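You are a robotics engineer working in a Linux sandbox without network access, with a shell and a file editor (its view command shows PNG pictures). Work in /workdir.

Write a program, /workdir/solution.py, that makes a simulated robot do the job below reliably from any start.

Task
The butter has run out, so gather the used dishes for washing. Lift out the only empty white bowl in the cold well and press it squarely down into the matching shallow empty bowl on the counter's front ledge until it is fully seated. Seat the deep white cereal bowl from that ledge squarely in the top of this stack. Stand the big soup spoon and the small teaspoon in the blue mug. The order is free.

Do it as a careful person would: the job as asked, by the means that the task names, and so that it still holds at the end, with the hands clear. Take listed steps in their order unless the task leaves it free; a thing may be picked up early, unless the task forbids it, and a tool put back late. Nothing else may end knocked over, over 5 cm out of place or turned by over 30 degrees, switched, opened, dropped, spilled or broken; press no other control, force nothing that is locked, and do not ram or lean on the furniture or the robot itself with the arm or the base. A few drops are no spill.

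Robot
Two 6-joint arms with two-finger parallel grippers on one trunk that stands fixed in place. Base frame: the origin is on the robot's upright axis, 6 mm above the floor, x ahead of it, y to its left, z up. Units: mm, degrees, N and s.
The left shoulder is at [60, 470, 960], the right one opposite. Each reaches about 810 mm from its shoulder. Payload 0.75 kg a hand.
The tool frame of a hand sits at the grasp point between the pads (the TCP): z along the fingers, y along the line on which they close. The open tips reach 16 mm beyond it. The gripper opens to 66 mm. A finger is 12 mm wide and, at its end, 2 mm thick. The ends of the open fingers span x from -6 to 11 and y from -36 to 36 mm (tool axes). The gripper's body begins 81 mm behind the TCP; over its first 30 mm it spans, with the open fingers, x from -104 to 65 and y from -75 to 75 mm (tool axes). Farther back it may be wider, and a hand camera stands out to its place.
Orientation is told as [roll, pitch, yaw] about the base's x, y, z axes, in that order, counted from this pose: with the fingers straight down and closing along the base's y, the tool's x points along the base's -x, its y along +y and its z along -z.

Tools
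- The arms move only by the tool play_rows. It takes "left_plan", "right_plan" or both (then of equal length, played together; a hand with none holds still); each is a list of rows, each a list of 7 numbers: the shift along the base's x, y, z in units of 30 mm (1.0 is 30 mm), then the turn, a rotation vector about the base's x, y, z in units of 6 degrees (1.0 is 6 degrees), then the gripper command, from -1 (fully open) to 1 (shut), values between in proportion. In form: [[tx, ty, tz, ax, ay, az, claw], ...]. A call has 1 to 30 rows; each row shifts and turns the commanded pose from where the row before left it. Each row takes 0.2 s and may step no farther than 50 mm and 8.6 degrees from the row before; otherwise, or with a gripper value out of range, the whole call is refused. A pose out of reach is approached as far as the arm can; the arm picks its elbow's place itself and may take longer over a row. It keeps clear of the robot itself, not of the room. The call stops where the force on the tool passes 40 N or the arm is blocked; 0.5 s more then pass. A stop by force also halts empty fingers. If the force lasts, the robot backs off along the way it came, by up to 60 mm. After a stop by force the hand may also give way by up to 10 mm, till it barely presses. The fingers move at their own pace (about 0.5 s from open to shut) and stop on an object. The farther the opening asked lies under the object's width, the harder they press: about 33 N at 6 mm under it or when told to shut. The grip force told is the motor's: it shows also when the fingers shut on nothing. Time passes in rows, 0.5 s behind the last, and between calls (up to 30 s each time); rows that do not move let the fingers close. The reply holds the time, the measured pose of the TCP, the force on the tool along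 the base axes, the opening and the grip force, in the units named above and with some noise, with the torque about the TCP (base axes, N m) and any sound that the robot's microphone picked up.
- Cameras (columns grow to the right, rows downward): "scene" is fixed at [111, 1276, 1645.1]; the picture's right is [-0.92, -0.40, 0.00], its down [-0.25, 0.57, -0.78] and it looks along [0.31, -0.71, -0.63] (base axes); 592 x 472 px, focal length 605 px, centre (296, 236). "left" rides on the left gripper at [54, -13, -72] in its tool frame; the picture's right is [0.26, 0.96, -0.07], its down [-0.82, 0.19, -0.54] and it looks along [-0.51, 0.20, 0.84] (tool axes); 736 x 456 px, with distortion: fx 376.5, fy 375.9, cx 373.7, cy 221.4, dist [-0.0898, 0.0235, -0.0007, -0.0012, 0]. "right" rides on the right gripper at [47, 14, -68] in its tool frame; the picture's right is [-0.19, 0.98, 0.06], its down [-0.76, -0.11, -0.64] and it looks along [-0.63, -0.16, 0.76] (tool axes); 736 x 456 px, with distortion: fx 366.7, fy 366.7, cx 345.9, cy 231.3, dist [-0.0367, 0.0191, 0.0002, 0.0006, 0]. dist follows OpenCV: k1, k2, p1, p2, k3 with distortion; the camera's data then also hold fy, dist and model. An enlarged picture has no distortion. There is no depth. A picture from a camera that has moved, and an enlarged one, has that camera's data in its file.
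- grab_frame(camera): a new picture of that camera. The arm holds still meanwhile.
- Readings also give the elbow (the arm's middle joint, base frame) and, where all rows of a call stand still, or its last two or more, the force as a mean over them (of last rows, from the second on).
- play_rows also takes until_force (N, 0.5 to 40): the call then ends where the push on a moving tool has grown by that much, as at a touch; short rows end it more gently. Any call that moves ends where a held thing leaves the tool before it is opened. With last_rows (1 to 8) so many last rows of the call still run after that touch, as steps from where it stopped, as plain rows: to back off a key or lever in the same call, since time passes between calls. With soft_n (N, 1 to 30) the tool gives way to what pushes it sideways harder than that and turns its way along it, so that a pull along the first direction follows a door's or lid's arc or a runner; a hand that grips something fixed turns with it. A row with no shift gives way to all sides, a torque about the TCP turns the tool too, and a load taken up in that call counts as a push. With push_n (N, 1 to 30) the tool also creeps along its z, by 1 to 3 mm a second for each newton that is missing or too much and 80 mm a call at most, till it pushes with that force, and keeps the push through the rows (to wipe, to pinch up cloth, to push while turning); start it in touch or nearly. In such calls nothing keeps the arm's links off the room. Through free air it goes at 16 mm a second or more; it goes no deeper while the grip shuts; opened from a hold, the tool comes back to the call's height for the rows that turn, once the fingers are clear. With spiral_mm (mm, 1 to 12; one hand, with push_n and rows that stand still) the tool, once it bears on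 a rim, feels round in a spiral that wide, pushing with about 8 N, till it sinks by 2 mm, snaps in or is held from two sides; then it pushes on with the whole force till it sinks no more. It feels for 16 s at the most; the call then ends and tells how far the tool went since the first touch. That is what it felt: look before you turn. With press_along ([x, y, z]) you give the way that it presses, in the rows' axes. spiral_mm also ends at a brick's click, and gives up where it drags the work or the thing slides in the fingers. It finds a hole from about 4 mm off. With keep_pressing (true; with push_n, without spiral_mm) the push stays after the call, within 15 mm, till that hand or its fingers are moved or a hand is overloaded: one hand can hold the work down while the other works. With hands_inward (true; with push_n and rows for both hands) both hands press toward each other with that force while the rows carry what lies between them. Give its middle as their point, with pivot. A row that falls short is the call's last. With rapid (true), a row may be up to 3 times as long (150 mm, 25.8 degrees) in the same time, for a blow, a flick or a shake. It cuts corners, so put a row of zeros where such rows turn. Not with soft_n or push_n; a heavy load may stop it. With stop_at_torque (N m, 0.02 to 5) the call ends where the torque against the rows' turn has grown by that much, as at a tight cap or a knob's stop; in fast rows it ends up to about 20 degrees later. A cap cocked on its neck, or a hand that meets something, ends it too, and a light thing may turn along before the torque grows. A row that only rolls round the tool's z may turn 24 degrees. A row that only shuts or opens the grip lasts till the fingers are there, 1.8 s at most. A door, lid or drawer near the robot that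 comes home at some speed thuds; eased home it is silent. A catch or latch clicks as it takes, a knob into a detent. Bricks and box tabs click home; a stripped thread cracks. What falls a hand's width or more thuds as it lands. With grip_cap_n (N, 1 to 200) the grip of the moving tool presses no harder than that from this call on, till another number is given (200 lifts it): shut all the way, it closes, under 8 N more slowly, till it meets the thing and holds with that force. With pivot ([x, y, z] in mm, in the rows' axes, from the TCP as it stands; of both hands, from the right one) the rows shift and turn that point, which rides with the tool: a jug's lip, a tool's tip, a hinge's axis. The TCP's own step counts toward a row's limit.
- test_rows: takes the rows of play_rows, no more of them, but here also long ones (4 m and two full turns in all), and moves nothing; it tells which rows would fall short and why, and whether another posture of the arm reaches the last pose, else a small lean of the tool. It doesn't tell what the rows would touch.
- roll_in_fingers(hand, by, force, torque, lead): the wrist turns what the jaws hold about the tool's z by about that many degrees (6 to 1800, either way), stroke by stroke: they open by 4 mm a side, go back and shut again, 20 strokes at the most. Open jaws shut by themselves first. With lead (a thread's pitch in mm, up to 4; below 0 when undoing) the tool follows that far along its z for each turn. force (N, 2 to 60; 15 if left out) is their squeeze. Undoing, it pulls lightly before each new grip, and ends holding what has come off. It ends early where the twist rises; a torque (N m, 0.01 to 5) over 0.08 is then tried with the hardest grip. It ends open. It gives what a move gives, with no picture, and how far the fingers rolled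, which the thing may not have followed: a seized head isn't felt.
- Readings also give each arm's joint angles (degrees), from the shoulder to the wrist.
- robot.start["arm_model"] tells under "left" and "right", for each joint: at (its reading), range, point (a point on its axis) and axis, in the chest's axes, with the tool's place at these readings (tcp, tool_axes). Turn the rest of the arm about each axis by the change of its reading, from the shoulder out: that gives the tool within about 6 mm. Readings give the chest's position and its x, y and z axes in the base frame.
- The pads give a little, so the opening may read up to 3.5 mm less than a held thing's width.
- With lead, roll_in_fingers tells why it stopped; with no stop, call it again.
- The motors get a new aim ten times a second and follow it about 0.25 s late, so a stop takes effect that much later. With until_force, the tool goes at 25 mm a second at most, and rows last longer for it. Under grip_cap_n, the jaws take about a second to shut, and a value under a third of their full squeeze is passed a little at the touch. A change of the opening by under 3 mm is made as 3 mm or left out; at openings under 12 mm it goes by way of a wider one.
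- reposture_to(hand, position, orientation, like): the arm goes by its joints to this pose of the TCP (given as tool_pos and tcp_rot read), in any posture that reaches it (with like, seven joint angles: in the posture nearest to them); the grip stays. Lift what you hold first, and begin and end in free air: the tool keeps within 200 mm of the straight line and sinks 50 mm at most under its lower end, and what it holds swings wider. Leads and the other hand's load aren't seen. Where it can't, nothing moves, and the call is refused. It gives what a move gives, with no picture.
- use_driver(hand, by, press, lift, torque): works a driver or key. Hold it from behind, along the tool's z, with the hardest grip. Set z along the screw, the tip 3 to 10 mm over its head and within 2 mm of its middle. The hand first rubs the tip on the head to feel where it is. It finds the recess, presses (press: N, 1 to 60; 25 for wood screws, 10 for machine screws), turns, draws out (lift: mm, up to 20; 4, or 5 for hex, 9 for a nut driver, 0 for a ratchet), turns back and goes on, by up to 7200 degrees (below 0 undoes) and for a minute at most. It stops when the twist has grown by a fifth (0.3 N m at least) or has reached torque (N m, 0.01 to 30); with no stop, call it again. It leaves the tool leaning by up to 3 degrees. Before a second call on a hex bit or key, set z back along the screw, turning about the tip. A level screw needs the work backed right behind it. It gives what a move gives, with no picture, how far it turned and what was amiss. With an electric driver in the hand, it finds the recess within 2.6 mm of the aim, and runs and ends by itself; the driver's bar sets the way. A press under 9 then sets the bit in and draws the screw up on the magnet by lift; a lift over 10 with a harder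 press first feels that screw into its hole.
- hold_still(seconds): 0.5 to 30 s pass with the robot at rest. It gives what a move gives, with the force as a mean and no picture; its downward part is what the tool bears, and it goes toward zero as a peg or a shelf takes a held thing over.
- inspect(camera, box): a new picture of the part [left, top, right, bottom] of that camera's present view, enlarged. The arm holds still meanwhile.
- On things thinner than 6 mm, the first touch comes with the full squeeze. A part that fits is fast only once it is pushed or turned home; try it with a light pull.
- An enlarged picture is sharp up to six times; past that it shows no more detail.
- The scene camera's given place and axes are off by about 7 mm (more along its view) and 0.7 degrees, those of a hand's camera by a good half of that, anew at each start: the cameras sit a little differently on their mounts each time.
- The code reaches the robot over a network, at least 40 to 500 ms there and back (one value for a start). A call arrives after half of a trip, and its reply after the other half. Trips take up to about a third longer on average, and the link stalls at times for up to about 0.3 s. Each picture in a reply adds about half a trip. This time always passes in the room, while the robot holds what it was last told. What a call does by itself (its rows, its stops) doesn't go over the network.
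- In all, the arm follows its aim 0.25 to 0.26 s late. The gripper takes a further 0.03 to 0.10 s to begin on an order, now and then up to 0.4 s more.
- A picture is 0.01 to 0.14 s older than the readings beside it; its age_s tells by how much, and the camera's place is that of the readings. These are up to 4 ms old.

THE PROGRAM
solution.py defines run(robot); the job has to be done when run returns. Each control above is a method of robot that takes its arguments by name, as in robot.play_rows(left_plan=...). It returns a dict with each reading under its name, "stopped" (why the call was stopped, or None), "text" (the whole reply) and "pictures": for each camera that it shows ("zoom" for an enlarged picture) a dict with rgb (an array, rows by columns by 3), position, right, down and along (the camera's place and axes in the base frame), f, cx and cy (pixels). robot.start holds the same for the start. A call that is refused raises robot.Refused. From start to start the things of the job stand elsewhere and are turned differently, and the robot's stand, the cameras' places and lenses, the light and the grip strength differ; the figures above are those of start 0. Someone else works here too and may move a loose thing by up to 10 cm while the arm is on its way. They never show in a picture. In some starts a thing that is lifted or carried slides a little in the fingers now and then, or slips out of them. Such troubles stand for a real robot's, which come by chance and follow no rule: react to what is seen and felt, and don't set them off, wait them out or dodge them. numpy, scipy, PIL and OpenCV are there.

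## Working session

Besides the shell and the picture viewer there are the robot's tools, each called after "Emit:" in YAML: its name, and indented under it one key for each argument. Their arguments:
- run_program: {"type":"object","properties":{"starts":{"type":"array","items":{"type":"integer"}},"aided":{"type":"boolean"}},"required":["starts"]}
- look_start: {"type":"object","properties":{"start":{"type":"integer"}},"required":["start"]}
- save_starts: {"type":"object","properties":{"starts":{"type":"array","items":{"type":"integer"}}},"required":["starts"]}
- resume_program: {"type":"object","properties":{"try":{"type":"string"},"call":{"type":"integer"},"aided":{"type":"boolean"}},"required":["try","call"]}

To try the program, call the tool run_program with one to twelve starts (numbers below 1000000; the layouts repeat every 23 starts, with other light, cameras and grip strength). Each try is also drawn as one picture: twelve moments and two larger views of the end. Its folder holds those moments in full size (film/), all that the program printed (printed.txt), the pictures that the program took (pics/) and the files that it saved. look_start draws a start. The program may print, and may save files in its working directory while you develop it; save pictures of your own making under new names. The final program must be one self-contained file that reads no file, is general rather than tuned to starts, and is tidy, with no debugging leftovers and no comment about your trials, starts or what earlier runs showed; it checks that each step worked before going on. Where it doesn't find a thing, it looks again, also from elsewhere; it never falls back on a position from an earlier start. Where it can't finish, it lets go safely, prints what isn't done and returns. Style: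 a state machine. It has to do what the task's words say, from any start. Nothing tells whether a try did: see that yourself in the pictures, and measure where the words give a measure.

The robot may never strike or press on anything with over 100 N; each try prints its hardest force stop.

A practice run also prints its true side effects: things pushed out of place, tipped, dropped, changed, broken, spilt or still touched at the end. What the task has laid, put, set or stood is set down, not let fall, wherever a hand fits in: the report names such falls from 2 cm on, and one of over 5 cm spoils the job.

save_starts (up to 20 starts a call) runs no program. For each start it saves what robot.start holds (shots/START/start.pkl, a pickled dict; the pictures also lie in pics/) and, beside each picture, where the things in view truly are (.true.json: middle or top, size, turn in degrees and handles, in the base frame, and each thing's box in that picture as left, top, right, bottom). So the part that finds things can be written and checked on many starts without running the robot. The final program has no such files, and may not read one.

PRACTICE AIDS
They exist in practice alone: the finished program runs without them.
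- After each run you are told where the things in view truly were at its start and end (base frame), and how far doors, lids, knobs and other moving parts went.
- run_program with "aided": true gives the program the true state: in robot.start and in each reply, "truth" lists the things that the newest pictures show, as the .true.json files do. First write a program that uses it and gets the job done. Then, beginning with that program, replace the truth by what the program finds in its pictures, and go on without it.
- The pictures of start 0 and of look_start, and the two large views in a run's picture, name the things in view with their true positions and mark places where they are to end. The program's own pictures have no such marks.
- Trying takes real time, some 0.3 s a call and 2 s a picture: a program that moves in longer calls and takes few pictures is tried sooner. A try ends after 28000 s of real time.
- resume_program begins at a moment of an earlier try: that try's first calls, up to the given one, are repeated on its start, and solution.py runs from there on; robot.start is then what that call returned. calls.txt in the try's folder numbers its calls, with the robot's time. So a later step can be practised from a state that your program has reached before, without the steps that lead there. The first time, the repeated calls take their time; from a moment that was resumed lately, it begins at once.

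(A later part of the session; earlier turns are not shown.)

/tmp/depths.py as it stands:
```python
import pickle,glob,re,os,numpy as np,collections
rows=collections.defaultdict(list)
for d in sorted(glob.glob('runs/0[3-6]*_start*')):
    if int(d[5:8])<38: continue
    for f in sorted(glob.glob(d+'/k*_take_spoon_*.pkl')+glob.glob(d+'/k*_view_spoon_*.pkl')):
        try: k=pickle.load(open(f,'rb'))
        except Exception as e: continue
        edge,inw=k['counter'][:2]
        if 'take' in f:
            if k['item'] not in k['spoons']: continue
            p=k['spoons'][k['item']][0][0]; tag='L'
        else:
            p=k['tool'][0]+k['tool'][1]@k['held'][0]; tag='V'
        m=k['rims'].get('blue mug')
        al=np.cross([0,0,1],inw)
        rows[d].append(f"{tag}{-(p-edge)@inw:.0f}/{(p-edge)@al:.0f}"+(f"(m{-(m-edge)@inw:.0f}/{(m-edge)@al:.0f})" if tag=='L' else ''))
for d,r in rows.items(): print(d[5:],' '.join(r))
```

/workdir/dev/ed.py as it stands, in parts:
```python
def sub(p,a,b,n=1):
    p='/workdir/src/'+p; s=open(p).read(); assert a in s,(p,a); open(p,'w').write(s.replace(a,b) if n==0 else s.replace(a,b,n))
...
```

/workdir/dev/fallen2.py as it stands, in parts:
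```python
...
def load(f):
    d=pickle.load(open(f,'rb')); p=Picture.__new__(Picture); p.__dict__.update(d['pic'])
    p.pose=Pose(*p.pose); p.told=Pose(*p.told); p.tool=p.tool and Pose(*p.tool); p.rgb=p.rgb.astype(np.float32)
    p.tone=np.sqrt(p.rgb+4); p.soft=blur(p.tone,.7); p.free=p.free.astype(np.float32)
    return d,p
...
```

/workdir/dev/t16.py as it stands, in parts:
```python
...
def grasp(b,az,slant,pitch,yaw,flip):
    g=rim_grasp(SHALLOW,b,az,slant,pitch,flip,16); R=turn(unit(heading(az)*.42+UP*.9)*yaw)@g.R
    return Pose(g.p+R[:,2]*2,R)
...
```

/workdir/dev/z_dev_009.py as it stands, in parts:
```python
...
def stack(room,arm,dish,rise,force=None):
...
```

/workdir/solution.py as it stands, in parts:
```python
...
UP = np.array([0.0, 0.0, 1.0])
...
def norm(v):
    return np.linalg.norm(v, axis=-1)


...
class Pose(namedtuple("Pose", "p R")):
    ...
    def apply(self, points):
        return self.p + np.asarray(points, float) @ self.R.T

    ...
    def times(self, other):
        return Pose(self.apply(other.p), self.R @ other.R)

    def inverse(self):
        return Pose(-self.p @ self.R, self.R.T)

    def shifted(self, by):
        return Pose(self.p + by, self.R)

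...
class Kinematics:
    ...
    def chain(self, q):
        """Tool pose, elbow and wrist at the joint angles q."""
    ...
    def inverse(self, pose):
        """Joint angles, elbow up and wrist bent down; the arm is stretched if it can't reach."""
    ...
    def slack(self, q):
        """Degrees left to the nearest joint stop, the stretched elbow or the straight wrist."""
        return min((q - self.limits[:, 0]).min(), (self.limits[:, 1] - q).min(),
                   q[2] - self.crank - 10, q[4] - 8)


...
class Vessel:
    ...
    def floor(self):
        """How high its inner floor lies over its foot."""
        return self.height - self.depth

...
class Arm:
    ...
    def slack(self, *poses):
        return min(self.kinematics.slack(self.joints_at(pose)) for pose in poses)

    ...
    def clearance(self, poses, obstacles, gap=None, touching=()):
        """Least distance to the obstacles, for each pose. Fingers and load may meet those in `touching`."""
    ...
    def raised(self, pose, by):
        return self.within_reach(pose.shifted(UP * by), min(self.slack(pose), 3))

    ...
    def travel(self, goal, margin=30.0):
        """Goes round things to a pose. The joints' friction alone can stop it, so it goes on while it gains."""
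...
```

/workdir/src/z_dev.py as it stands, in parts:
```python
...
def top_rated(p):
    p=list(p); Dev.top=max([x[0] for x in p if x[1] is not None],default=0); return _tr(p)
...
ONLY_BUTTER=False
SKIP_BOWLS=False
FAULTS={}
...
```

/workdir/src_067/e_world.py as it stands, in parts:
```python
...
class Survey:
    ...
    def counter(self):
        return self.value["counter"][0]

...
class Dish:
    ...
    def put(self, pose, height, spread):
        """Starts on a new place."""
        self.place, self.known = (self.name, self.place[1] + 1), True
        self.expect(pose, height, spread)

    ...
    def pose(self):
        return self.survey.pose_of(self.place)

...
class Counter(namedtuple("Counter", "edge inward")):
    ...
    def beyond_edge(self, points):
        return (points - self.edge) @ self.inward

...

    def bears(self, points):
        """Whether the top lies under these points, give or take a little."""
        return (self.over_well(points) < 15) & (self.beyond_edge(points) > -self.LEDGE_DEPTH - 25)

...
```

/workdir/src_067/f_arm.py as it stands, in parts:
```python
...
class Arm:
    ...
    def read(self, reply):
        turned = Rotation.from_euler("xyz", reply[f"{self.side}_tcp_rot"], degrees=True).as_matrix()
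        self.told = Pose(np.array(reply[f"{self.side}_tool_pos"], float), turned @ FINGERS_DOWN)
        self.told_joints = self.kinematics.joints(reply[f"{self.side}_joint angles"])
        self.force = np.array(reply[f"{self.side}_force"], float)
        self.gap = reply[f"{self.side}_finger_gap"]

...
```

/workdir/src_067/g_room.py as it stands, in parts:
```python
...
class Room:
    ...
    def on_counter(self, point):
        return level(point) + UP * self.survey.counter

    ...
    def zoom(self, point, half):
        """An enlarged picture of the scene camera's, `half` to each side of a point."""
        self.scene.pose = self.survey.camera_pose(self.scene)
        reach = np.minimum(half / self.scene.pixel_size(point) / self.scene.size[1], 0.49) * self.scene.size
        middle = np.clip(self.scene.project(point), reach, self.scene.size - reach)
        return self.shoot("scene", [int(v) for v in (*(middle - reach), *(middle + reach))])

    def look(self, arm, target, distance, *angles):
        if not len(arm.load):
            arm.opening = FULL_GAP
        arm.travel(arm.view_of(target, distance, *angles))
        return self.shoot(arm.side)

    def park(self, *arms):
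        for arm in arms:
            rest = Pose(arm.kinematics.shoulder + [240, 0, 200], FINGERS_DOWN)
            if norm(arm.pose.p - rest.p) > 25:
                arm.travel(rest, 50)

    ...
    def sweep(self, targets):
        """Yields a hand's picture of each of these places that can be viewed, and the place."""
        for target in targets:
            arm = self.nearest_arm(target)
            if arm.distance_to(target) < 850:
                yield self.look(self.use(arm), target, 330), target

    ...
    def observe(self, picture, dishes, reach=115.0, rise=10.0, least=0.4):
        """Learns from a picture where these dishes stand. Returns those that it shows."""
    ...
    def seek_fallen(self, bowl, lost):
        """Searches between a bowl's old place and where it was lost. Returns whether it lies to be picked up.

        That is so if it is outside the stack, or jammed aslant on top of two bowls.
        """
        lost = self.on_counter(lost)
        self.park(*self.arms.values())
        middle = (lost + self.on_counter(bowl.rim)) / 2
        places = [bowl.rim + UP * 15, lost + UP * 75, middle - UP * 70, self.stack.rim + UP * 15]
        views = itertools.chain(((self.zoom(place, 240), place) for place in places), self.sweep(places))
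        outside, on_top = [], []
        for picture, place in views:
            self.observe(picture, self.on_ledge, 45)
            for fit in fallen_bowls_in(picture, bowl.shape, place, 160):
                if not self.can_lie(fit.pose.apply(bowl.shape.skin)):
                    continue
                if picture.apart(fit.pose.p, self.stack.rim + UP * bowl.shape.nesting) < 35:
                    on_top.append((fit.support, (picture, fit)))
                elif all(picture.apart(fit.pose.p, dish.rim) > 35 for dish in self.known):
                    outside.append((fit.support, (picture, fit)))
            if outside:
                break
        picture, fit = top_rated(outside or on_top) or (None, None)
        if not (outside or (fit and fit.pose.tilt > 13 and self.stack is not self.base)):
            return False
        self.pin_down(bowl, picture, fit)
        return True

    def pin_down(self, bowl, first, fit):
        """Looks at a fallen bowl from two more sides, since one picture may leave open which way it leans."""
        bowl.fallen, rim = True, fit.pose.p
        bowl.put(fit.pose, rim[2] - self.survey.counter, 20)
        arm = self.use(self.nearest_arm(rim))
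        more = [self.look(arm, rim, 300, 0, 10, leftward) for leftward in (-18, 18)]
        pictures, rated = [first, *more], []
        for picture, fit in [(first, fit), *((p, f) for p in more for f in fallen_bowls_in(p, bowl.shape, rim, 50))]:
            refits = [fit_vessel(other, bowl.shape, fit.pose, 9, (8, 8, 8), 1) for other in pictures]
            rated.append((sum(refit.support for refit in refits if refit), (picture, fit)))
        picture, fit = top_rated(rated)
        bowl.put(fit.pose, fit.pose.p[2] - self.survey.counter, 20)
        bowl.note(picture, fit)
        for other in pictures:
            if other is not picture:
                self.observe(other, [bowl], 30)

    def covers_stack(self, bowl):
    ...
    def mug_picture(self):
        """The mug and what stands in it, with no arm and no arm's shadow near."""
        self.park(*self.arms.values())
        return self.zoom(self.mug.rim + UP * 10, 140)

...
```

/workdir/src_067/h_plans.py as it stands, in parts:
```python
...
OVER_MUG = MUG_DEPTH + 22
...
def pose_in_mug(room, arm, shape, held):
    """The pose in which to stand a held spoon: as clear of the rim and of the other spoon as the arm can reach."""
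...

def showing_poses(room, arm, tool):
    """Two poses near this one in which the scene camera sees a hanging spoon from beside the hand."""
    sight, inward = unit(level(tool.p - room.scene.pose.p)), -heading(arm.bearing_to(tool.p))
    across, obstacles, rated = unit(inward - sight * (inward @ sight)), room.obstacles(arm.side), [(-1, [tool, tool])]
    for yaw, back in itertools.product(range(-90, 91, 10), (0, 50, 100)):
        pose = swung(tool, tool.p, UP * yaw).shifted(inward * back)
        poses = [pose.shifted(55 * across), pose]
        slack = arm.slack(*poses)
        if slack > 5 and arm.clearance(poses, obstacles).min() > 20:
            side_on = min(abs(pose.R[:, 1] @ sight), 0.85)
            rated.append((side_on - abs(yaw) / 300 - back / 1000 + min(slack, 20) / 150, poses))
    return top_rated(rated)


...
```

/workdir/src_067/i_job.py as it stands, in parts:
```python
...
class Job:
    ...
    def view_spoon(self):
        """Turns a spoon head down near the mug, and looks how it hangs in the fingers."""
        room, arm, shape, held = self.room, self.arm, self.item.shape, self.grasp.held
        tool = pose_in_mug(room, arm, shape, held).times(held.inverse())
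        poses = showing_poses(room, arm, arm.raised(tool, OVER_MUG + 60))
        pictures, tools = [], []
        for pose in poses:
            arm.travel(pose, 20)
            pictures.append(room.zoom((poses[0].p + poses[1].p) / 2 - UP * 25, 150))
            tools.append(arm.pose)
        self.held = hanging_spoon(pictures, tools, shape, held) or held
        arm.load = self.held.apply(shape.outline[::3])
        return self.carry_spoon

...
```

```bash
cd /workdir && sed -i 's/if int(d\[5:8\])<38: continue/if int(d[5:8])<24: continue/; s/0\[3-6\]/0[2-6]/' /tmp/depths.py && python /tmp/depths.py > /tmp/depths.txt; python - <<'E'
import re,numpy as np
t=open('/tmp/depths.txt').read()
L=np.array([[int(a),int(b),int(c),int(d)] for a,b,c,d in re.findall(r'L(-?\d+)/(-?\d+)\(m(-?\d+)/(-?\d+)\)',t)])
V=np.array([[int(a),int(b)] for a,b in re.findall(r'V(-?\d+)/(-?\d+)',t)])
print(len(L),np.percentile(L,[0,5,10,25,50,75,90,95,100],axis=0).round())
print(len(V),np.percentile(V,[0,5,10,25,50,75,90,95,100],axis=0).round())
E
sed -n 1,147p src/d_spoons.py
```

```text
110 [[  35. -543.   21. -364.]
 [  39. -502.   54. -363.]
 [  64. -487.   59. -362.]
 [ 126. -452.   66. -326.]
 [ 180. -376.   93. -268.]
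 [ 224. -235.  102. -229.]
 [ 233. -173.  106. -198.]
 [ 243. -151.  108. -194.]
 [ 264.  -98.  116. -173.]]
136 [[  15. -404.]
 [  43. -366.]
 [  49. -344.]
 [  75. -314.]
 [  92. -286.]
 [ 128. -222.]
 [ 147. -192.]
 [ 159. -184.]
 [ 217. -162.]]
# ------------------------------------------------------------------ spoons in pictures

class SpoonShape:
    """A spoon lying on the counter: x runs from its handle's end to its tip, z up from the counter."""

    def __init__(self, length, head, widths, heights, head_heights):
        self.length, self.head = length, head
        end, neck = -length / 2, length / 2 - 2 * head[0]
        shares = np.array([0, 0.15, 0.35, 0.6, 0.85, 1])
        self.width = PchipInterpolator(end + shares * (neck - end), widths)
        self.height = PchipInterpolator(end + shares * (neck - end), heights)
        x = np.linspace(end + widths[0] / 2, neck - 4, 36)
        edge = np.column_stack([x, self.width(x) / 2, self.height(x)])
        oval = heading(np.linspace(155, -155, 48)) * [*head, 0]
        oval[:, 2] = np.interp(oval[:, 0], [-head[0], head[0]], head_heights)
        butt = heading(np.linspace(-110, -250, 8)) * widths[0] / 2 + edge[0] * [1, 0, 1]
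        self.outline = np.vstack([edge, oval + [neck + head[0], 0, 0], edge[::-1] * [1, -1, 1], butt])
        self.normals = unit(np.cross(UP, np.roll(self.outline, -1, 0) - np.roll(self.outline, 1, 0)))
        self.parts = np.split(np.arange(120), [36, 84])
        self.beyond = np.array([np.linspace([end - 8, y, 1], [end - 45, y, 1], 12)
                                for y in np.array([-0.6, -0.5, 0, 0.5, 0.6]) * widths[0]])
        self.tip = np.array([length / 2, 0, head_heights[1]])
        self.ends = [self.outline[part] * [1, 1, 0.8] for part in (np.arange(42, 78), np.arange(-20, 12))]

    def handle_point(self, from_end):
        x = from_end - self.length / 2
        return np.array([x, 0, self.height(x)])


SOUP_SPOON = SpoonShape(177, (24, 23), (11, 11.7, 10, 7, 5.3, 7), (1.5, 1.6, 5, 11, 16, 13.5), (13, 13.7))
TEASPOON = SpoonShape(140, (23.5, 14), (9, 9, 8, 6, 4, 4), (1.5, 1.2, 3.5, 8.5, 12.8, 12), (9.5, 11))

# `quality` rates the edges all round the outline, `handle` those in view along both sides of the handle.
SpoonFit = namedtuple("SpoonFit", "pose quality handle")


def spoon_candidates(picture, shape, centre, half, allowed, count):
    """Likely poses of a spoon lying at the height of centre, where `allowed` says it can be."""
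    step, lift = 1.5, UP * 8
    grid = plane_grid(centre + lift, half + shape.length / 2, step)
    usable = allowed(grid) & picture.sees(grid) & (np.abs(grid - centre).max(2) <= half)
    if not usable.any():
        return []
    margin = int(shape.length / 2 / step)
    window = tuple(slice(max(k.min() - margin, 0), k.max() + margin) for k in np.nonzero(usable))
    grid, usable = grid[window], usable[window]
    field = blur(edge_field(picture, grid, 0.08), 0.8)
    sight = picture.pose.p - grid[usable].mean(0)
    best, best_yaw = np.zeros(usable.shape, np.float32), np.zeros(usable.shape)
    for yaw in np.arange(0, 360, 3.0):
        R = turn([0, 0, yaw])
        points = shape.outline @ R.T - lift
        cells = (points - sight * points[:, 2:] / sight[2]) / step
        scores = [match_outline(field, cells[part], shape.normals[part] @ R.T) for part in shape.parts]
        score = (np.mean(scores, 0) + np.min(scores, 0)) / 2 * usable
        best_yaw[score > best] = yaw
        best = np.maximum(best, score)
    return [Pose(grid[cell] - lift, turn([0, 0, best_yaw[cell]])) for cell in peaks(best, 21, count)]


def edge_ratings(picture, pose, points, normals):
    """How clean an edge there is across each normal, from -1 to 1, and which of the points are seen."""
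    points, normals = pose.apply(points), normals @ pose.R.T
    span, seen = max(picture.pixel_size(pose.p), 0.8), picture.sees(points)

    def energy(direction, out=0):
        before, after = (picture.sample(picture.soft, points + out * normals + direction * s) for s in (-span, span))
        return ((after - before) ** 2).mean(-1)

    across, lengthwise = energy(normals), 3 * energy(np.cross(normals, pose.R[:, 2]))
    return seen * (across - lengthwise) / (across + lengthwise + energy(normals, 3 * span + 1.5) + 0.03), seen


def fit_spoon(picture, shape, pose):
    """Slides and turns a spoon in its own plane onto the edges, and rates how well it fits."""
    pixel = picture.pixel_size(pose.p)
    for reach in (4, 3, 2, 1.5, 1.5):
        reach = max(reach, 1.5 * pixel)
        offsets, strength, seen = edge_offsets(picture, pose.apply(shape.outline),
                                               shape.normals @ pose.R.T, reach, pixel)
        slopes = np.column_stack([shape.normals[:, :2],
                                  np.radians(np.cross(shape.outline, shape.normals)[:, 2])])
        change = np.zeros(3)
        for scale in np.geomspace(reach, reach / 3, 4):
            weight = (seen & (strength > 0.05)) / (1 + ((offsets - slopes @ change) / scale) ** 2) ** 2
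            change = np.linalg.solve(slopes.T * weight @ slopes + np.eye(3), slopes.T * weight @ offsets)
        pose = pose.times(Pose(np.array([*change[:2], 0]), turn([0, 0, change[2]])))
    edge, seen = edge_ratings(picture, pose, shape.outline, shape.normals)
    parts = [edge[part].sum() / max(seen[part].sum(), 0.8 * len(part)) for part in shape.parts]
    handle = min(edge[part].sum() / max(seen[part].sum(), 14) for part in shape.parts[::2])
    runs_on = edge_ratings(picture, pose, shape.beyond, np.array([0, 1, 0]))[0].mean(1).max()
    return SpoonFit(pose, (np.mean(parts) + min(parts)) / 2 - 0.4 * max(runs_on, 0), handle)


def fit_lying_spoon(picture, shape, pose, roll):
    """The fit of a spoon that has rolled by this much; its pose is given as if it lay flat."""
    rolled = swung(upright(np.zeros(3)), UP * 8, [roll, 0, 0])
    fit = fit_spoon(picture, shape, pose.times(rolled))
    flat = fit.pose.times(rolled.inverse())
    end, tip = picture.onto(flat.apply([[-50, 0, 0], [50, 0, 0]]), pose.p[2])
    return SpoonFit(Pose((end + tip) / 2, turn(UP * bearing(tip - end))), fit.quality - 0.03 * bool(roll), fit.handle)


def hanging_spoon(pictures, tools, shape, held):
    """How a spoon that may have slid and swung is held, or None if it isn't seen.

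    The two pictures show it side by side, with the tool in these poses, so they differ just where it is.
    """
    picture, cover = pictures[1], pictures[1].changes_since(pictures[0])
    sight = unit(tools[1].local(picture.pose.p))
    along, aside = np.meshgrid(np.arange(-75, 40, 3.0), np.arange(-12, 13, 2.0))
    rated = [(0.3, None)]
    for pitch in range(-16, 71, 2):
        pose = swung(held, UP * 10, held.R[:, 1] * pitch)
        shifts = along[..., None, None] * pose.R[:, 0] + aside[..., None, None] * unit(np.cross(pose.R[:, 0], sight))
        score = -0.03 * np.log1p((pitch / 4) ** 2 + (along / 7) ** 2 + (aside / 6) ** 2)
        for tool, edge in itertools.product(tools, map(pose.apply, shape.ends)):
            spokes, normals = edge - edge.mean(0), unit(np.cross(np.gradient(edge, axis=0), sight))
            inside, outside = edge - 0.4 * spokes, edge + 7 * normals * np.sign((normals * spokes).sum())
            score += (picture.sample(cover, tool.apply(inside + shifts))
                      - picture.sample(cover, tool.apply(outside + shifts))).mean(-1) / 4
        rated.append((score.max(), pose.shifted(pose.R[:, 0] * along.flat[score.argmax()])))
    return top_rated(rated)


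def risen_handle(picture, backdrop, shape, poses):
    """Of these poses of a spoon in the mug, the one whose handle covers a strip of the backdrop, or None."""
    cover = picture.changes_since(backdrop)
    spine = np.array([shape.handle_point(k) for k in np.linspace(3, shape.length - 85, 16)])
    spine = np.vstack([spine, spine[0] - np.outer([9, 13, 17], [1, 0, 0])])

    def rating(pose):
        across = unit(np.cross(pose.R[:, 0], pose.p - picture.pose.p))
        strips = picture.sample(cover, pose.apply(spine) + np.outer([-11, 11, -2, -1, 0, 1, 2], across)[:, None])
        on = strips[2:].max(0) - strips[:2].mean(0)
        return on[:16].mean() - 0.2 * on[16:].mean()

    best = max(poses, key=rating)
    return best if rating(best) > 0.4 else None


def spoons_in(picture, shape, centre, half, allowed):
    return [max((fit_lying_spoon(picture, shape, pose, roll) for roll in (0, -12, 12, -24, 24, 180)),
                key=lambda fit: fit.quality)
            for pose in spoon_candidates(picture, shape, centre, half, allowed, 10)]
```

```bash
cd /workdir && cat dev/ed.py && python - <<'E'
import sys; sys.path.insert(0,'dev')
from ed import sub,between
sub('e_world.py','''    def bears(self, points):''','''    def to_middle(self, point):
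        """The shift that brings a point over the middle third of the ledge."""
        depth = -self.beyond_edge(point)
        return self.inward * (depth - np.clip(depth, 0.36 * self.LEDGE_DEPTH, 0.69 * self.LEDGE_DEPTH))

    def bears(self, points):''')
sub('h_plans.py','''def showing_poses(room, arm, tool):''','''def over_ledge(room, arm, tool):
    """The tool's pose, shifted where there is room so that its load hangs over neither the food nor the floor."""
    shift, obstacles = room.counter.to_middle(tool.apply(arm.load.mean(0))), room.obstacles(arm.side)
    poses = (tool.shifted(share * shift) for share in (1, 0.7, 0.4))
    return next((pose for pose in poses if arm.slack(pose) > 5 and arm.clearance([pose], obstacles)[0] > 20), tool)


def showing_poses(room, arm, tool):''')
sub('i_job.py','''        """Turns a spoon head down near the mug, and looks how it hangs in the fingers."""
        room, arm, shape, held = self.room, self.arm, self.item.shape, self.grasp.held
        tool = pose_in_mug(room, arm, shape, held).times(held.inverse())
        poses = showing_poses(room, arm, arm.raised(tool, OVER_MUG + 60))
''','''        """Turns a spoon head down over the ledge, and looks near the mug how it hangs in the fingers."""
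        room, arm, shape, held = self.room, self.arm, self.item.shape, self.grasp.held
        inside = over_ledge(room, arm, arm.pose)
        if norm(inside.p - arm.pose.p) > 20:
            arm.travel(inside, 20)
        tool = pose_in_mug(room, arm, shape, held).times(held.inverse())
        poses = showing_poses(room, arm, over_ledge(room, arm, arm.raised(tool, OVER_MUG + 60)))
''')
sub('g_room.py','''        lost = self.on_counter(lost)
        self.park(*self.arms.values())
        middle = (lost + self.on_counter(bowl.rim)) / 2
        places = [bowl.rim + UP * 15, lost + UP * 75, middle - UP * 70, self.stack.rim + UP * 15]
        views = itertools.chain(((self.zoom(place, 240), place) for place in places), self.sweep(places))
        outside, on_top = [], []
        for picture, place in views:
            self.observe(picture, self.on_ledge, 45)
''','''        lost, before, on_top = self.on_counter(lost), bowl.pose, []
        middle = (lost + self.on_counter(bowl.rim)) / 2
        places = [bowl.rim + UP * 15, lost + UP * 75, middle - UP * 70, self.stack.rim + UP * 15]
        views = itertools.chain(((self.clear_zoom(place, 240), place) for place in places), self.sweep(places))
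        for picture, place in views:
            self.observe(picture, self.on_ledge, 45)
            outside = []
''')
sub('g_room.py','''            if outside:
                break
        picture, fit = top_rated(outside or on_top) or (None, None)
        if not (outside or (fit and fit.pose.tilt > 13 and self.stack is not self.base)):
            return False
''','''            if outside:
                if self.pin_down(bowl, *top_rated(outside)):
                    return True
                bowl.put(before, before.p[2] - self.survey.counter, 20)
                bowl.known = False
        picture, fit = top_rated(on_top) or (None, None)
        if not fit or fit.pose.tilt < 13 or self.stack is self.base:
            return False
''')
sub('g_room.py','''        """Looks at a fallen bowl from two more sides, since one picture may leave open which way it leans."""
''','''        """Looks at a fallen bowl from two more sides, since one picture may leave open which way it leans.

        Returns whether more than one of the pictures shows it.
        """
''')
sub('g_room.py','''        for other in pictures:
            if other is not picture:
                self.observe(other, [bowl], 30)
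''','''        return any([self.observe(other, [bowl], 30) for other in pictures if other is not picture])
''')
sub('g_room.py','''    def look(self, arm, target, distance, *angles):''','''    def clear_zoom(self, point, half):
        """The same with no arm and no arm's shadow near."""
        self.park(*self.arms.values())
        return self.zoom(point, half)

    def look(self, arm, target, distance, *angles):''')
sub('g_room.py','''        """The mug and what stands in it, with no arm and no arm's shadow near."""
        self.park(*self.arms.values())
        return self.zoom(self.mug.rim + UP * 10, 140)''','''        return self.clear_zoom(self.mug.rim + UP * 10, 140)''')
E
sed -i 's/^SKIP_BOWLS=False/SKIP_BOWLS=True/' src/z_dev.py && ./build.sh && python -c "import ast;ast.parse(open('solution.py').read())"
```

```text
def sub(p,a,b,n=1):
    p='/workdir/src/'+p; s=open(p).read(); assert a in s,(p,a); open(p,'w').write(s.replace(a,b) if n==0 else s.replace(a,b,n))
def between(p,a,b,new):
    p='/workdir/src/'+p; s=open(p).read(); i=s.index(a); j=s.index(b,i) if b else len(s); open(p,'w').write(s[:i]+new+s[j:])
2390 solution.py
```

```bash
cd /workdir && sed -i 's|np.clip(depth, 0.36 \* self.LEDGE_DEPTH, 0.69 \* self.LEDGE_DEPTH)|np.clip(depth, self.LEDGE_DEPTH / 3, self.LEDGE_DEPTH * 2 / 3)|' src/e_world.py && ./build.sh && sed -E 's/\/-?[0-9]+//g' /tmp/depths.txt | cut -c1-150 | tail -32
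```

```text
2390 solution.py
024_start77 L222(m65) V89 V43 L73(m65) L127(m65) L127(m65) V105 V60
024_start84 L59(m21) V42 V15 L152(m21) V57 V28
024_start85 L95(m50) V94 V45 L229(m51) V82 V30
032_start113 L35(m106) V135 V83 L181(m106) L163(m106) V147 V92
032_start77 L224(m67) V92 V43 L75(m66) L60(m66) L133(m66) V109 V66
032_start87 L97(m70) V93 V49 L240(m70) V88 V45
032_start88 L133(m76) V97 V53 L257(m76) V93 V49
032_start89 L202(m87) V104 V71 L210(m88) V103 V72
032_start90 L35(m106) V111 V85 L179(m105) L164(m105) V118 V93
032_start91 L221(m98) V183 V142 L229(m98) L226(m98) V172 V130
032_start92 L137(m116) L159(m116) V147 V92 L246(m116) V160 V108
032_start93 L210(m100) L227(m100) V132 V79 L140(m100) V145 V90
032_start94 L209(m62) V49 V61 L228(m62) V50 V66
032_start95 L191(m63) V30 V47 L200(m63) L188(m63) V56 V75
032_start96 L38(m73) V124 V82 L231(m72) V145 V99
035_start111 L128(m75) L110(m75) V80 V54 L256(m75) V77 V50
035_start78 L63(m109) L124(m109) V130 V86 L211(m109) V128 V83
035_start85 L96(m51) V94 V43 L229(m51) V81 V29
035_start90 L35(m106) V123 V98 L180(m106) L164(m106) V119 V93
035_start91 L223(m99) V184 V145 L231(m100) L182(m100) L235(m100) V217 V172
035_start94 L210(m62) L198(m62) L172(m62) V62 V43 L227(m62) V54 V71
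035_start96 L40(m74) V125 V83 L231(m71) V142 V98
035_start97 L218(m58) V74 V92 L196(m59) V65 V80
035_start98 L125(m107) L116(m107) V159 V103 L234(m107) V151 V99
035_start99 L145(m101) V128 V89 L264(m102) V146 V97
037_start96 L38(m74) V127 V82 L232(m74) V177 V134
041_start91 L226(m102) L211(m102) V157 V111 L237(m102) L186(m101) L149(m101) L259(m101) V148 V109
041_start93 L209(m99) L226(m99) L166(m99) L189(m99) V131 V74 L138(m99) L125(m99) L128(m99) V133 V80
041_start96 L38(m74) L100(m74) L101(m74) L64(m74) L62(m75) L102(m75) V128 V84 V116 V77 V115 V75 L233(m74) L116(m74) L110(m74) L155(m74) V118 V76
041_start97 L217(m58) L144(m58) L221(m58) L200(m59) V80 V90 L195(m59)
041_start98 L125(m106) V142 V88 V140 V91 V144 V92 L202(m106) V154 V102 L234(m106) L157(m106) L217(m106) L176(m107) V148 V100
041_start99 L144(m101) L144(m101) L134(m101) V133 V91 L264(m102) L229(m102) L226(m102) V138 V92
```

Emit:
run_program:
  starts: [165,84,85,90,94,95,88,77]
  aided: true

```text
start 165: the program ran to its end; ended at 203 s after 108 calls; force stops 0; side effects: none; picture: runs/068_start165/film.png
truly, at the start (base frame, mm): butter bowl middle [715.0, 315.0, 800.0], turned -91.0 degrees; spare bowl top [500.0, 294.0, 915.0], turned -97.0 degrees; cereal bowl middle [518.0, 474.0, 943.0], turned 100.0 degrees; butter bowl top [715.0, 315.0, 781.0], turned -91.0 degrees; soup spoon middle [368.0, 107.0, 919.0], turned 78.0 degrees; teaspoon middle [543.0, -170.0, 917.0], turned 108.0 degrees; spare bowl middle [500.0, 294.0, 934.0], turned -97.0 degrees; glass cupboard drawer middle [486.0, -531.0, 789.0], slid to 0.0 (shut 0.0, open 475.0); mug middle [525.0, 80.0, 957.0], turned 82.0 degrees; fridge switch middle [318.0, 93.0, 802.0], turned to 10.0 degrees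 (shut -10.0, open 10.0); cold well thermostat middle [343.0, 527.0, 800.0], turned to -25.0 degrees (shut -75.0, open 75.0)
truly, at the end (base frame, mm): butter bowl middle [715.0, 315.0, 800.0], turned -91.0 degrees; spare bowl top [500.0, 294.0, 915.0], turned -97.0 degrees; cereal bowl middle [518.0, 474.0, 943.0], turned 100.0 degrees; butter bowl top [715.0, 315.0, 781.0], turned -91.0 degrees; soup spoon middle [533.0, 32.0, 994.0], turned 126.0 degrees; mug top [523.0, 62.0, 916.0], turned 82.0 degrees; teaspoon middle [543.0, 79.0, 983.0], turned -163.0 degrees; spare bowl middle [500.0, 294.0, 934.0], turned -97.0 degrees; glass cupboard drawer middle [486.0, -531.0, 789.0], slid to 0.0 (shut 0.0, open 475.0)
truly, parts that move: glass cupboard drawer slides from 0 (shut) to 475 (open) mm: 0 at the start, 0 to 0 on the way, 0 at the end; fridge switch turns from -10 (shut) to 10 (open) degrees: 10 at the start, 10 to 10 on the way, 10 at the end; cold well thermostat turns from -75 (shut) to 75 (open) degrees: -25 at the start, -25 to -25 on the way, -25 at the end; cooling switch turns from -10 (shut) to 10 (open) degrees: 10 at the start, 10 to 10 on the way, 10 at the end; kitchen scale tare button slides from 0 (shut) to 2 (open) mm: -0 at the start, -0 to -0 on the way, -0 at the end; fridge thermostat turns from -75 (shut) to 75 (open) degrees: -25 at the start, -25 to -25 on the way, -25 at the end
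All done.

start 84: the program ran to its end; ended at 309 s after 166 calls; force stops 2, the hardest at 40 N; side effects: guest cutlery soup spoon8 was dropped, not set down; picture: runs/068_start84/film.png
truly, at the start (base frame, mm): butter bowl middle [641.0, 255.0, 799.0], turned -82.0 degrees; spare bowl top [461.0, 204.0, 914.0], turned 109.0 degrees; cereal bowl middle [458.0, 387.0, 942.0], turned 112.0 degrees; butter bowl top [641.0, 255.0, 780.0], turned -82.0 degrees; soup spoon middle [396.0, -105.0, 918.0], turned 102.0 degrees; mug top [525.0, -58.0, 915.0], turned -170.0 degrees; teaspoon middle [493.0, -207.0, 915.0], turned -62.0 degrees; spare bowl middle [461.0, 204.0, 933.0], turned 109.0 degrees; mug middle [507.0, -61.0, 956.0], turned -170.0 degrees; fridge thermostat middle [263.0, -99.0, 798.0], turned to -25.0 degrees (shut -75.0, open 75.0); cold well thermostat middle [246.0, 420.0, 798.0], turned to -25.0 degrees (shut -75.0, open 75.0); foil lid middle [611.0, 129.0, 834.0], its own corners [[589.0, 148.0, 827.0], [597.0, 103.0, 824.0], [632.0, 111.0, 840.0], [623.0, 154.0, 843.0]], 100% lying open; foil lid middle [613.0, 99.0, 840.0], its own corners [[588.0, 97.0, 825.0], [604.0, 82.0, 864.0], [637.0, 101.0, 855.0], [620.0, 116.0, 818.0]], 64% lying open; foil lid middle [594.0, 56.0, 836.0], its own corners [[566.0, 51.0, 838.0], [605.0, 28.0, 845.0], [623.0, 62.0, 834.0], [585.0, 82.0, 828.0]], 100% lying open; cream cheese portion middle [616.0, 93.0, 836.0], turned -41.0 degrees; foil lid middle [616.0, 90.0, 820.0], its own corners [[588.0, 84.0, 819.0], [626.0, 66.0, 837.0], [644.0, 97.0, 820.0], [607.0, 113.0, 805.0]], 100% lying open
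truly, at the end (base frame, mm): butter bowl middle [641.0, 255.0, 799.0], turned -82.0 degrees; spare bowl top [461.0, 204.0, 914.0], turned 109.0 degrees; cereal bowl middle [458.0, 387.0, 942.0], turned 112.0 degrees; butter bowl top [641.0, 255.0, 780.0], turned -82.0 degrees; soup spoon middle [376.0, -50.0, 918.0], turned -45.0 degrees; mug top [526.0, -58.0, 915.0], turned -171.0 degrees; teaspoon middle [537.0, -34.0, 982.0], turned -116.0 degrees; spare bowl middle [461.0, 204.0, 933.0], turned 109.0 degrees; glass cupboard drawer middle [503.0, -616.0, 788.0], slid to 0.0 (shut 0.0, open 475.0)
truly, parts that move: fridge thermostat turns from -75 (shut) to 75 (open) degrees: -25 at the start, -25 to -25 on the way, -25 at the end; cold well thermostat turns from -75 (shut) to 75 (open) degrees: -25 at the start, -25 to -25 on the way, -25 at the end; cooling switch turns from -10 (shut) to 10 (open) degrees: 10 at the start, 10 to 10 on the way, 10 at the end; glass cupboard drawer slides from 0 (shut) to 475 (open) mm: 0 at the start, 0 to 0 on the way, 0 at the end; fridge switch turns from -10 (shut) to 10 (open) degrees: 10 at the start, 10 to 10 on the way, 10 at the end
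Setback: the right hand has lost its hold
Setback: the right arm has no room at the mug
Setback: the right arm has no room at the mug
Setback: the right arm has no room at the mug
Setback: the right arm has no room at the mug
Setback: the right arm has no room at the mug
Setback: the right arm has no room at the mug
Not done: soup spoon

start 85: the program ran to its end; ended at 208 s after 99 calls; force stops 1, the hardest at 40 N; side effects: none; picture: runs/068_start85/film.png
truly, at the start (base frame, mm): butter bowl middle [641.0, 556.0, 784.0], turned -84.0 degrees; spare bowl top [438.0, 483.0, 899.0], turned -86.0 degrees; cereal bowl middle [425.0, 677.0, 927.0], turned 51.0 degrees; butter bowl top [641.0, 556.0, 765.0], turned -84.0 degrees; soup spoon middle [344.0, 301.0, 902.0], turned -78.0 degrees; teaspoon middle [510.0, 37.0, 900.0], turned 26.0 degrees; spare bowl middle [438.0, 483.0, 918.0], turned -86.0 degrees; mug middle [536.0, 236.0, 940.0], turned 74.0 degrees; fridge switch middle [293.0, 258.0, 786.0], turned to 10.0 degrees (shut -10.0, open 10.0); fridge thermostat middle [295.0, 173.0, 783.0], turned to -25.0 degrees (shut -75.0, open 75.0)
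truly, at the end (base frame, mm): butter bowl middle [641.0, 556.0, 784.0], turned -84.0 degrees; spare bowl top [438.0, 483.0, 899.0], turned -86.0 degrees; cereal bowl middle [425.0, 677.0, 927.0], turned 51.0 degrees; butter bowl top [641.0, 556.0, 765.0], turned -84.0 degrees; soup spoon middle [541.0, 202.0, 977.0], turned 108.0 degrees; teaspoon middle [540.0, 201.0, 963.0], turned 109.0 degrees; spare bowl middle [438.0, 483.0, 918.0], turned -86.0 degrees; mug middle [536.0, 236.0, 940.0], turned 74.0 degrees
truly, parts that move: fridge switch turns from -10 (shut) to 10 (open) degrees: 10 at the start, 10 to 10 on the way, 10 at the end; fridge thermostat turns from -75 (shut) to 75 (open) degrees: -25 at the start, -25 to -25 on the way, -25 at the end; cold well thermostat turns from -75 (shut) to 75 (open) degrees: -25 at the start, -25 to -25 on the way, -25 at the end; cooling switch turns from -10 (shut) to 10 (open) degrees: 10 at the start, 10 to 10 on the way, 10 at the end; kitchen scale tare button slides from 0 (shut) to 2 (open) mm: -0 at the start, -0 to -0 on the way, -0 at the end; glass cupboard drawer slides from 0 (shut) to 475 (open) mm: 0 at the start, 0 to 0 on the way, 0 at the end
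All done.

start 90: the program ran to its end; ended at 198 s after 115 calls; force stops 0; side effects: none; picture: runs/068_start90/film.png
truly, at the start (base frame, mm): butter bowl middle [619.0, 634.0, 787.0], turned -83.0 degrees; spare bowl top [440.0, 592.0, 902.0], turned -178.0 degrees; cereal bowl middle [363.0, 778.0, 930.0], turned -104.0 degrees; butter bowl top [619.0, 634.0, 768.0], turned -83.0 degrees; soup spoon middle [354.0, 454.0, 906.0], turned -170.0 degrees; teaspoon middle [527.0, 214.0, 903.0], turned 86.0 degrees; mug middle [443.0, 373.0, 944.0], turned -65.0 degrees; spare bowl middle [440.0, 592.0, 921.0], turned -178.0 degrees; foil lid middle [580.0, 442.0, 824.0], its own corners [[552.0, 435.0, 826.0], [593.0, 415.0, 833.0], [608.0, 450.0, 822.0], [569.0, 467.0, 816.0]], 100% lying open; foil lid middle [595.0, 486.0, 828.0], its own corners [[571.0, 483.0, 813.0], [588.0, 468.0, 852.0], [619.0, 490.0, 843.0], [601.0, 504.0, 806.0]], 64% lying open; cream cheese portion middle [599.0, 480.0, 824.0], turned -37.0 degrees; foil lid middle [591.0, 516.0, 822.0], its own corners [[568.0, 533.0, 815.0], [579.0, 489.0, 812.0], [613.0, 499.0, 828.0], [601.0, 541.0, 831.0]], 100% lying open; foil lid middle [609.0, 448.0, 825.0], its own corners [[600.0, 432.0, 847.0], [620.0, 473.0, 841.0], [619.0, 464.0, 802.0], [600.0, 426.0, 810.0]], 21% lying open; cream cheese portion middle [594.0, 517.0, 814.0], turned -74.0 degrees; cream cheese portion middle [617.0, 445.0, 825.0], turned 64.0 degrees; foil lid middle [599.0, 478.0, 808.0], its own corners [[572.0, 469.0, 807.0], [611.0, 454.0, 825.0], [627.0, 486.0, 808.0], [588.0, 500.0, 793.0]], 100% lying open
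truly, at the end (base frame, mm): butter bowl middle [619.0, 634.0, 787.0], turned -83.0 degrees; spare bowl top [440.0, 592.0, 902.0], turned -178.0 degrees; cereal bowl middle [363.0, 778.0, 930.0], turned -104.0 degrees; butter bowl top [619.0, 634.0, 768.0], turned -83.0 degrees; soup spoon middle [460.0, 376.0, 979.0], turned 142.0 degrees; teaspoon middle [445.0, 366.0, 969.0], turned 111.0 degrees; mug middle [443.0, 373.0, 944.0], turned -65.0 degrees; spare bowl middle [440.0, 592.0, 921.0], turned -178.0 degrees; tumbler middle [613.0, -610.0, 941.0], turned -84.0 degrees; foil lid middle [580.0, 442.0, 824.0], its own corners [[552.0, 435.0, 826.0], [593.0, 415.0, 833.0], [608.0, 450.0, 822.0], [569.0, 467.0, 816.0]], 100% lying open; foil lid middle [595.0, 486.0, 828.0], its own corners [[571.0, 483.0, 813.0], [588.0, 468.0, 852.0], [619.0, 490.0, 843.0], [601.0, 504.0, 806.0]], 64% lying open; mug middle [685.0, -441.0, 944.0], turned -104.0 degrees; foil lid middle [591.0, 516.0, 822.0], its own corners [[568.0, 533.0, 815.0], [579.0, 489.0, 812.0], [613.0, 499.0, 828.0], [601.0, 541.0, 831.0]], 100% lying open
truly, parts that move: kitchen scale tare button slides from 0 (shut) to 2 (open) mm: -0 at the start, -0 to -0 on the way, -0 at the end; cold well thermostat turns from -75 (shut) to 75 (open) degrees: -25 at the start, -25 to -25 on the way, -25 at the end
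All done.

start 94: the program ran to its end; ended at 190 s after 113 calls; force stops 0; side effects: none; picture: runs/068_start94/film.png
truly, at the start (base frame, mm): butter bowl middle [655.0, -315.0, 790.0], turned -93.0 degrees; spare bowl top [472.0, -336.0, 905.0], turned -93.0 degrees; cereal bowl middle [481.0, -138.0, 933.0], turned -172.0 degrees; butter bowl top [655.0, -315.0, 771.0], turned -93.0 degrees; soup spoon middle [311.0, -552.0, 909.0], turned -60.0 degrees; teaspoon middle [307.0, -750.0, 907.0], turned -141.0 degrees; side plate middle [490.0, 377.0, 940.0], turned -101.0 degrees; side plate middle [490.0, 378.0, 934.0], turned -106.0 degrees; side plate middle [490.0, 378.0, 928.0], turned -95.0 degrees; side plate middle [490.0, 378.0, 922.0], turned -94.0 degrees; side plate middle [491.0, 378.0, 916.0], turned -100.0 degrees; side plate middle [490.0, 378.0, 909.0], turned -114.0 degrees; spare bowl middle [472.0, -336.0, 924.0], turned -93.0 degrees; mug middle [467.0, -611.0, 947.0], turned 93.0 degrees; foil lid middle [590.0, -500.0, 827.0], its own corners [[561.0, -501.0, 829.0], [596.0, -529.0, 836.0], [619.0, -499.0, 825.0], [584.0, -473.0, 819.0]], 100% lying open; foil lid middle [615.0, -460.0, 831.0], its own corners [[590.0, -459.0, 816.0], [604.0, -477.0, 855.0], [639.0, -462.0, 846.0], [624.0, -445.0, 809.0]], 64% lying open
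truly, at the end (base frame, mm): butter bowl middle [655.0, -315.0, 790.0], turned -93.0 degrees; spare bowl top [472.0, -336.0, 905.0], turned -93.0 degrees; cereal bowl middle [481.0, -138.0, 933.0], turned -172.0 degrees; butter bowl top [655.0, -315.0, 771.0], turned -93.0 degrees; soup spoon middle [462.0, -655.0, 991.0], turned 82.0 degrees; teaspoon middle [471.0, -658.0, 974.0], turned 57.0 degrees; side plate middle [490.0, 377.0, 940.0], turned -101.0 degrees; side plate middle [490.0, 378.0, 934.0], turned -106.0 degrees; side plate middle [490.0, 378.0, 928.0], turned -95.0 degrees; mug middle [467.0, -611.0, 947.0], turned 93.0 degrees; side plate middle [490.0, 378.0, 922.0], turned -94.0 degrees; side plate middle [491.0, 378.0, 916.0], turned -100.0 degrees; spare bowl middle [472.0, -336.0, 924.0], turned -93.0 degrees; side plate middle [490.0, 378.0, 909.0], turned -114.0 degrees; fridge switch middle [257.0, -522.0, 792.0], turned to 10.0 degrees (shut -10.0, open 10.0); fridge thermostat middle [240.0, -605.0, 790.0], turned to -25.0 degrees (shut -75.0, open 75.0)
truly, parts that move: kitchen scale tare button slides from 0 (shut) to 2 (open) mm: -0 at the start, -0 to -0 on the way, -0 at the end; fridge thermostat turns from -75 (shut) to 75 (open) degrees: -25 at the start, -25 to -25 on the way, -25 at the end; fridge switch turns from -10 (shut) to 10 (open) degrees: 10 at the start, 10 to 10 on the way, 10 at the end
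Setback: the right hand has lost its hold
All done.

start 95: the program ran to its end; ended at 210 s after 119 calls; force stops 0; side effects: none; picture: runs/068_start95/film.png
truly, at the start (base frame, mm): butter bowl middle [616.0, 367.0, 781.0], turned -91.0 degrees; spare bowl top [364.0, 311.0, 896.0], turned 88.0 degrees; cereal bowl middle [436.0, 526.0, 924.0], turned 100.0 degrees; butter bowl top [616.0, 367.0, 762.0], turned -91.0 degrees; soup spoon middle [331.0, -108.0, 900.0], turned 135.0 degrees; teaspoon middle [331.0, 143.0, 897.0], turned -155.0 degrees; spare bowl middle [364.0, 311.0, 915.0], turned 88.0 degrees; mug middle [455.0, 119.0, 938.0], turned -104.0 degrees; glass cupboard drawer middle [476.0, -500.0, 770.0], slid to 0.0 (shut 0.0, open 475.0); kitchen scale tare button middle [664.0, -440.0, 909.0], slid to -0.0 (shut 0.0, open 2.0); mug middle [605.0, -716.0, 938.0], turned -108.0 degrees
truly, at the end (base frame, mm): butter bowl middle [616.0, 367.0, 781.0], turned -91.0 degrees; spare bowl top [364.0, 311.0, 896.0], turned 88.0 degrees; cereal bowl middle [436.0, 526.0, 924.0], turned 100.0 degrees; butter bowl top [616.0, 367.0, 762.0], turned -91.0 degrees; soup spoon middle [451.0, 120.0, 973.0], turned 68.0 degrees; teaspoon middle [454.0, 120.0, 959.0], turned 76.0 degrees; spare bowl middle [364.0, 311.0, 915.0], turned 88.0 degrees; glass cupboard drawer middle [476.0, -500.0, 770.0], slid to 0.0 (shut 0.0, open 475.0); mug middle [455.0, 119.0, 938.0], turned -104.0 degrees; kitchen scale tare button middle [664.0, -440.0, 909.0], slid to -0.0 (shut 0.0, open 2.0); mug middle [605.0, -716.0, 938.0], turned -108.0 degrees
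truly, parts that move: glass cupboard drawer slides from 0 (shut) to 475 (open) mm: 0 at the start, 0 to 0 on the way, 0 at the end; kitchen scale tare button slides from 0 (shut) to 2 (open) mm: -0 at the start, -0 to -0 on the way, -0 at the end; cold well thermostat turns from -75 (shut) to 75 (open) degrees: -25 at the start, -25 to -25 on the way, -25 at the end; fridge switch turns from -10 (shut) to 10 (open) degrees: 10 at the start, 10 to 10 on the way, 10 at the end; fridge thermostat turns from -75 (shut) to 75 (open) degrees: -25 at the start, -25 to -25 on the way, -25 at the end
All done.

start 88: the program ran to its end; ended at 194 s after 102 calls; force stops 0; side effects: none; picture: runs/068_start88/film.png
truly, at the start (base frame, mm): butter bowl middle [690.0, 643.0, 797.0], turned -87.0 degrees; spare bowl top [518.0, 607.0, 912.0], turned -78.0 degrees; cereal bowl middle [508.0, 803.0, 940.0], turned -88.0 degrees; butter bowl top [690.0, 643.0, 778.0], turned -87.0 degrees; soup spoon middle [341.0, 442.0, 916.0], turned -92.0 degrees; teaspoon middle [452.0, 169.0, 913.0], turned -78.0 degrees; mug middle [503.0, 425.0, 954.0], turned 172.0 degrees; spare bowl middle [518.0, 607.0, 931.0], turned -78.0 degrees; tumbler middle [506.0, -586.0, 949.0], turned -93.0 degrees; fridge switch middle [311.0, 415.0, 799.0], turned to 10.0 degrees (shut -10.0, open 10.0); fridge thermostat middle [299.0, 330.0, 796.0], turned to -25.0 degrees (shut -75.0, open 75.0); tumbler middle [501.0, -696.0, 949.0], turned -93.0 degrees; mug middle [604.0, -431.0, 954.0], turned -113.0 degrees; foil lid middle [642.0, 458.0, 834.0], its own corners [[613.0, 455.0, 836.0], [650.0, 429.0, 843.0], [671.0, 460.0, 832.0], [635.0, 484.0, 826.0]], 100%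 lying open; foil lid middle [664.0, 499.0, 838.0], its own corners [[640.0, 499.0, 823.0], [654.0, 482.0, 862.0], [688.0, 499.0, 853.0], [673.0, 515.0, 816.0]], 64% lying open; orange juice paddle middle [693.0, -666.0, 1081.0], turned to -0.0 degrees (shut 0.0, open 22.0)
truly, at the end (base frame, mm): butter bowl middle [690.0, 643.0, 797.0], turned -87.0 degrees; spare bowl top [518.0, 607.0, 912.0], turned -78.0 degrees; cereal bowl middle [508.0, 803.0, 940.0], turned -88.0 degrees; butter bowl top [690.0, 643.0, 778.0], turned -87.0 degrees; soup spoon middle [543.0, 406.0, 988.0], turned 161.0 degrees; teaspoon middle [545.0, 431.0, 980.0], turned -157.0 degrees; mug middle [503.0, 425.0, 954.0], turned 172.0 degrees; tumbler middle [506.0, -586.0, 949.0], turned -93.0 degrees; spare bowl middle [518.0, 607.0, 931.0], turned -78.0 degrees; tumbler middle [501.0, -696.0, 949.0], turned -93.0 degrees; mug middle [604.0, -431.0, 954.0], turned -113.0 degrees; orange juice paddle middle [693.0, -666.0, 1081.0], turned to -0.0 degrees (shut 0.0, open 22.0)
truly, parts that move: fridge switch turns from -10 (shut) to 10 (open) degrees: 10 at the start, 10 to 10 on the way, 10 at the end; fridge thermostat turns from -75 (shut) to 75 (open) degrees: -25 at the start, -25 to -25 on the way, -25 at the end; orange juice paddle turns from 0 (shut) to 22 (open) degrees: -0 at the start, -0 to -0 on the way, -0 at the end; kitchen scale tare button slides from 0 (shut) to 2 (open) mm: -0 at the start, -0 to -0 on the way, -0 at the end
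Setback: the soup spoon is not seen where it was
All done.

start 77: the program ran to its end; ended at 241 s after 140 calls; force stops 0; side effects: none; picture: runs/068_start77/film.png
truly, at the start (base frame, mm): butter bowl middle [707.0, 335.0, 781.0], turned -89.0 degrees; spare bowl top [506.0, 290.0, 896.0], turned -90.0 degrees; cereal bowl middle [536.0, 475.0, 924.0], turned -101.0 degrees; butter bowl top [707.0, 335.0, 762.0], turned -89.0 degrees; soup spoon middle [517.0, -135.0, 899.0], turned 77.0 degrees; teaspoon middle [379.0, 11.0, 897.0], turned -81.0 degrees; spare bowl middle [506.0, 290.0, 915.0], turned -90.0 degrees; mug middle [539.0, 134.0, 937.0], turned -105.0 degrees; cold well thermostat middle [344.0, 539.0, 780.0], turned to -25.0 degrees (shut -75.0, open 75.0); kitchen scale tare button middle [640.0, -454.0, 909.0], slid to -0.0 (shut 0.0, open 2.0); foil lid middle [678.0, 213.0, 815.0], its own corners [[659.0, 234.0, 809.0], [662.0, 189.0, 806.0], [698.0, 193.0, 822.0], [693.0, 236.0, 824.0]], 100% lying open; foil lid middle [678.0, 183.0, 822.0], its own corners [[653.0, 184.0, 806.0], [668.0, 166.0, 846.0], [702.0, 183.0, 837.0], [687.0, 199.0, 799.0]], 64% lying open; cream cheese portion middle [682.0, 214.0, 808.0], turned -84.0 degrees; glass cupboard drawer middle [498.0, -518.0, 770.0], slid to 0.0 (shut 0.0, open 475.0); foil lid middle [655.0, 142.0, 817.0], its own corners [[627.0, 140.0, 819.0], [663.0, 114.0, 827.0], [684.0, 145.0, 816.0], [648.0, 169.0, 809.0]], 100% lying open
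truly, at the end (base frame, mm): butter bowl middle [707.0, 335.0, 781.0], turned -89.0 degrees; spare bowl top [506.0, 290.0, 896.0], turned -90.0 degrees; cereal bowl middle [536.0, 475.0, 924.0], turned -101.0 degrees; butter bowl top [707.0, 335.0, 762.0], turned -89.0 degrees; soup spoon middle [548.0, 125.0, 971.0], turned 114.0 degrees; teaspoon middle [571.0, 157.0, 965.0], turned -171.0 degrees; spare bowl middle [506.0, 290.0, 915.0], turned -90.0 degrees; kitchen scale tare button middle [640.0, -454.0, 909.0], slid to -0.0 (shut 0.0, open 2.0); glass cupboard drawer middle [498.0, -518.0, 770.0], slid to 0.0 (shut 0.0, open 475.0)
truly, parts that move: cold well thermostat turns from -75 (shut) to 75 (open) degrees: -25 at the start, -25 to -25 on the way, -25 at the end; kitchen scale tare button slides from 0 (shut) to 2 (open) mm: -0 at the start, -0 to -0 on the way, -0 at the end; glass cupboard drawer slides from 0 (shut) to 475 (open) mm: 0 at the start, 0 to 0 on the way, 0 at the end; fridge thermostat turns from -75 (shut) to 75 (open) degrees: -25 at the start, -25 to -25 on the way, -25 at the end
Setback: the soup spoon is not seen where it was
All done.
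```

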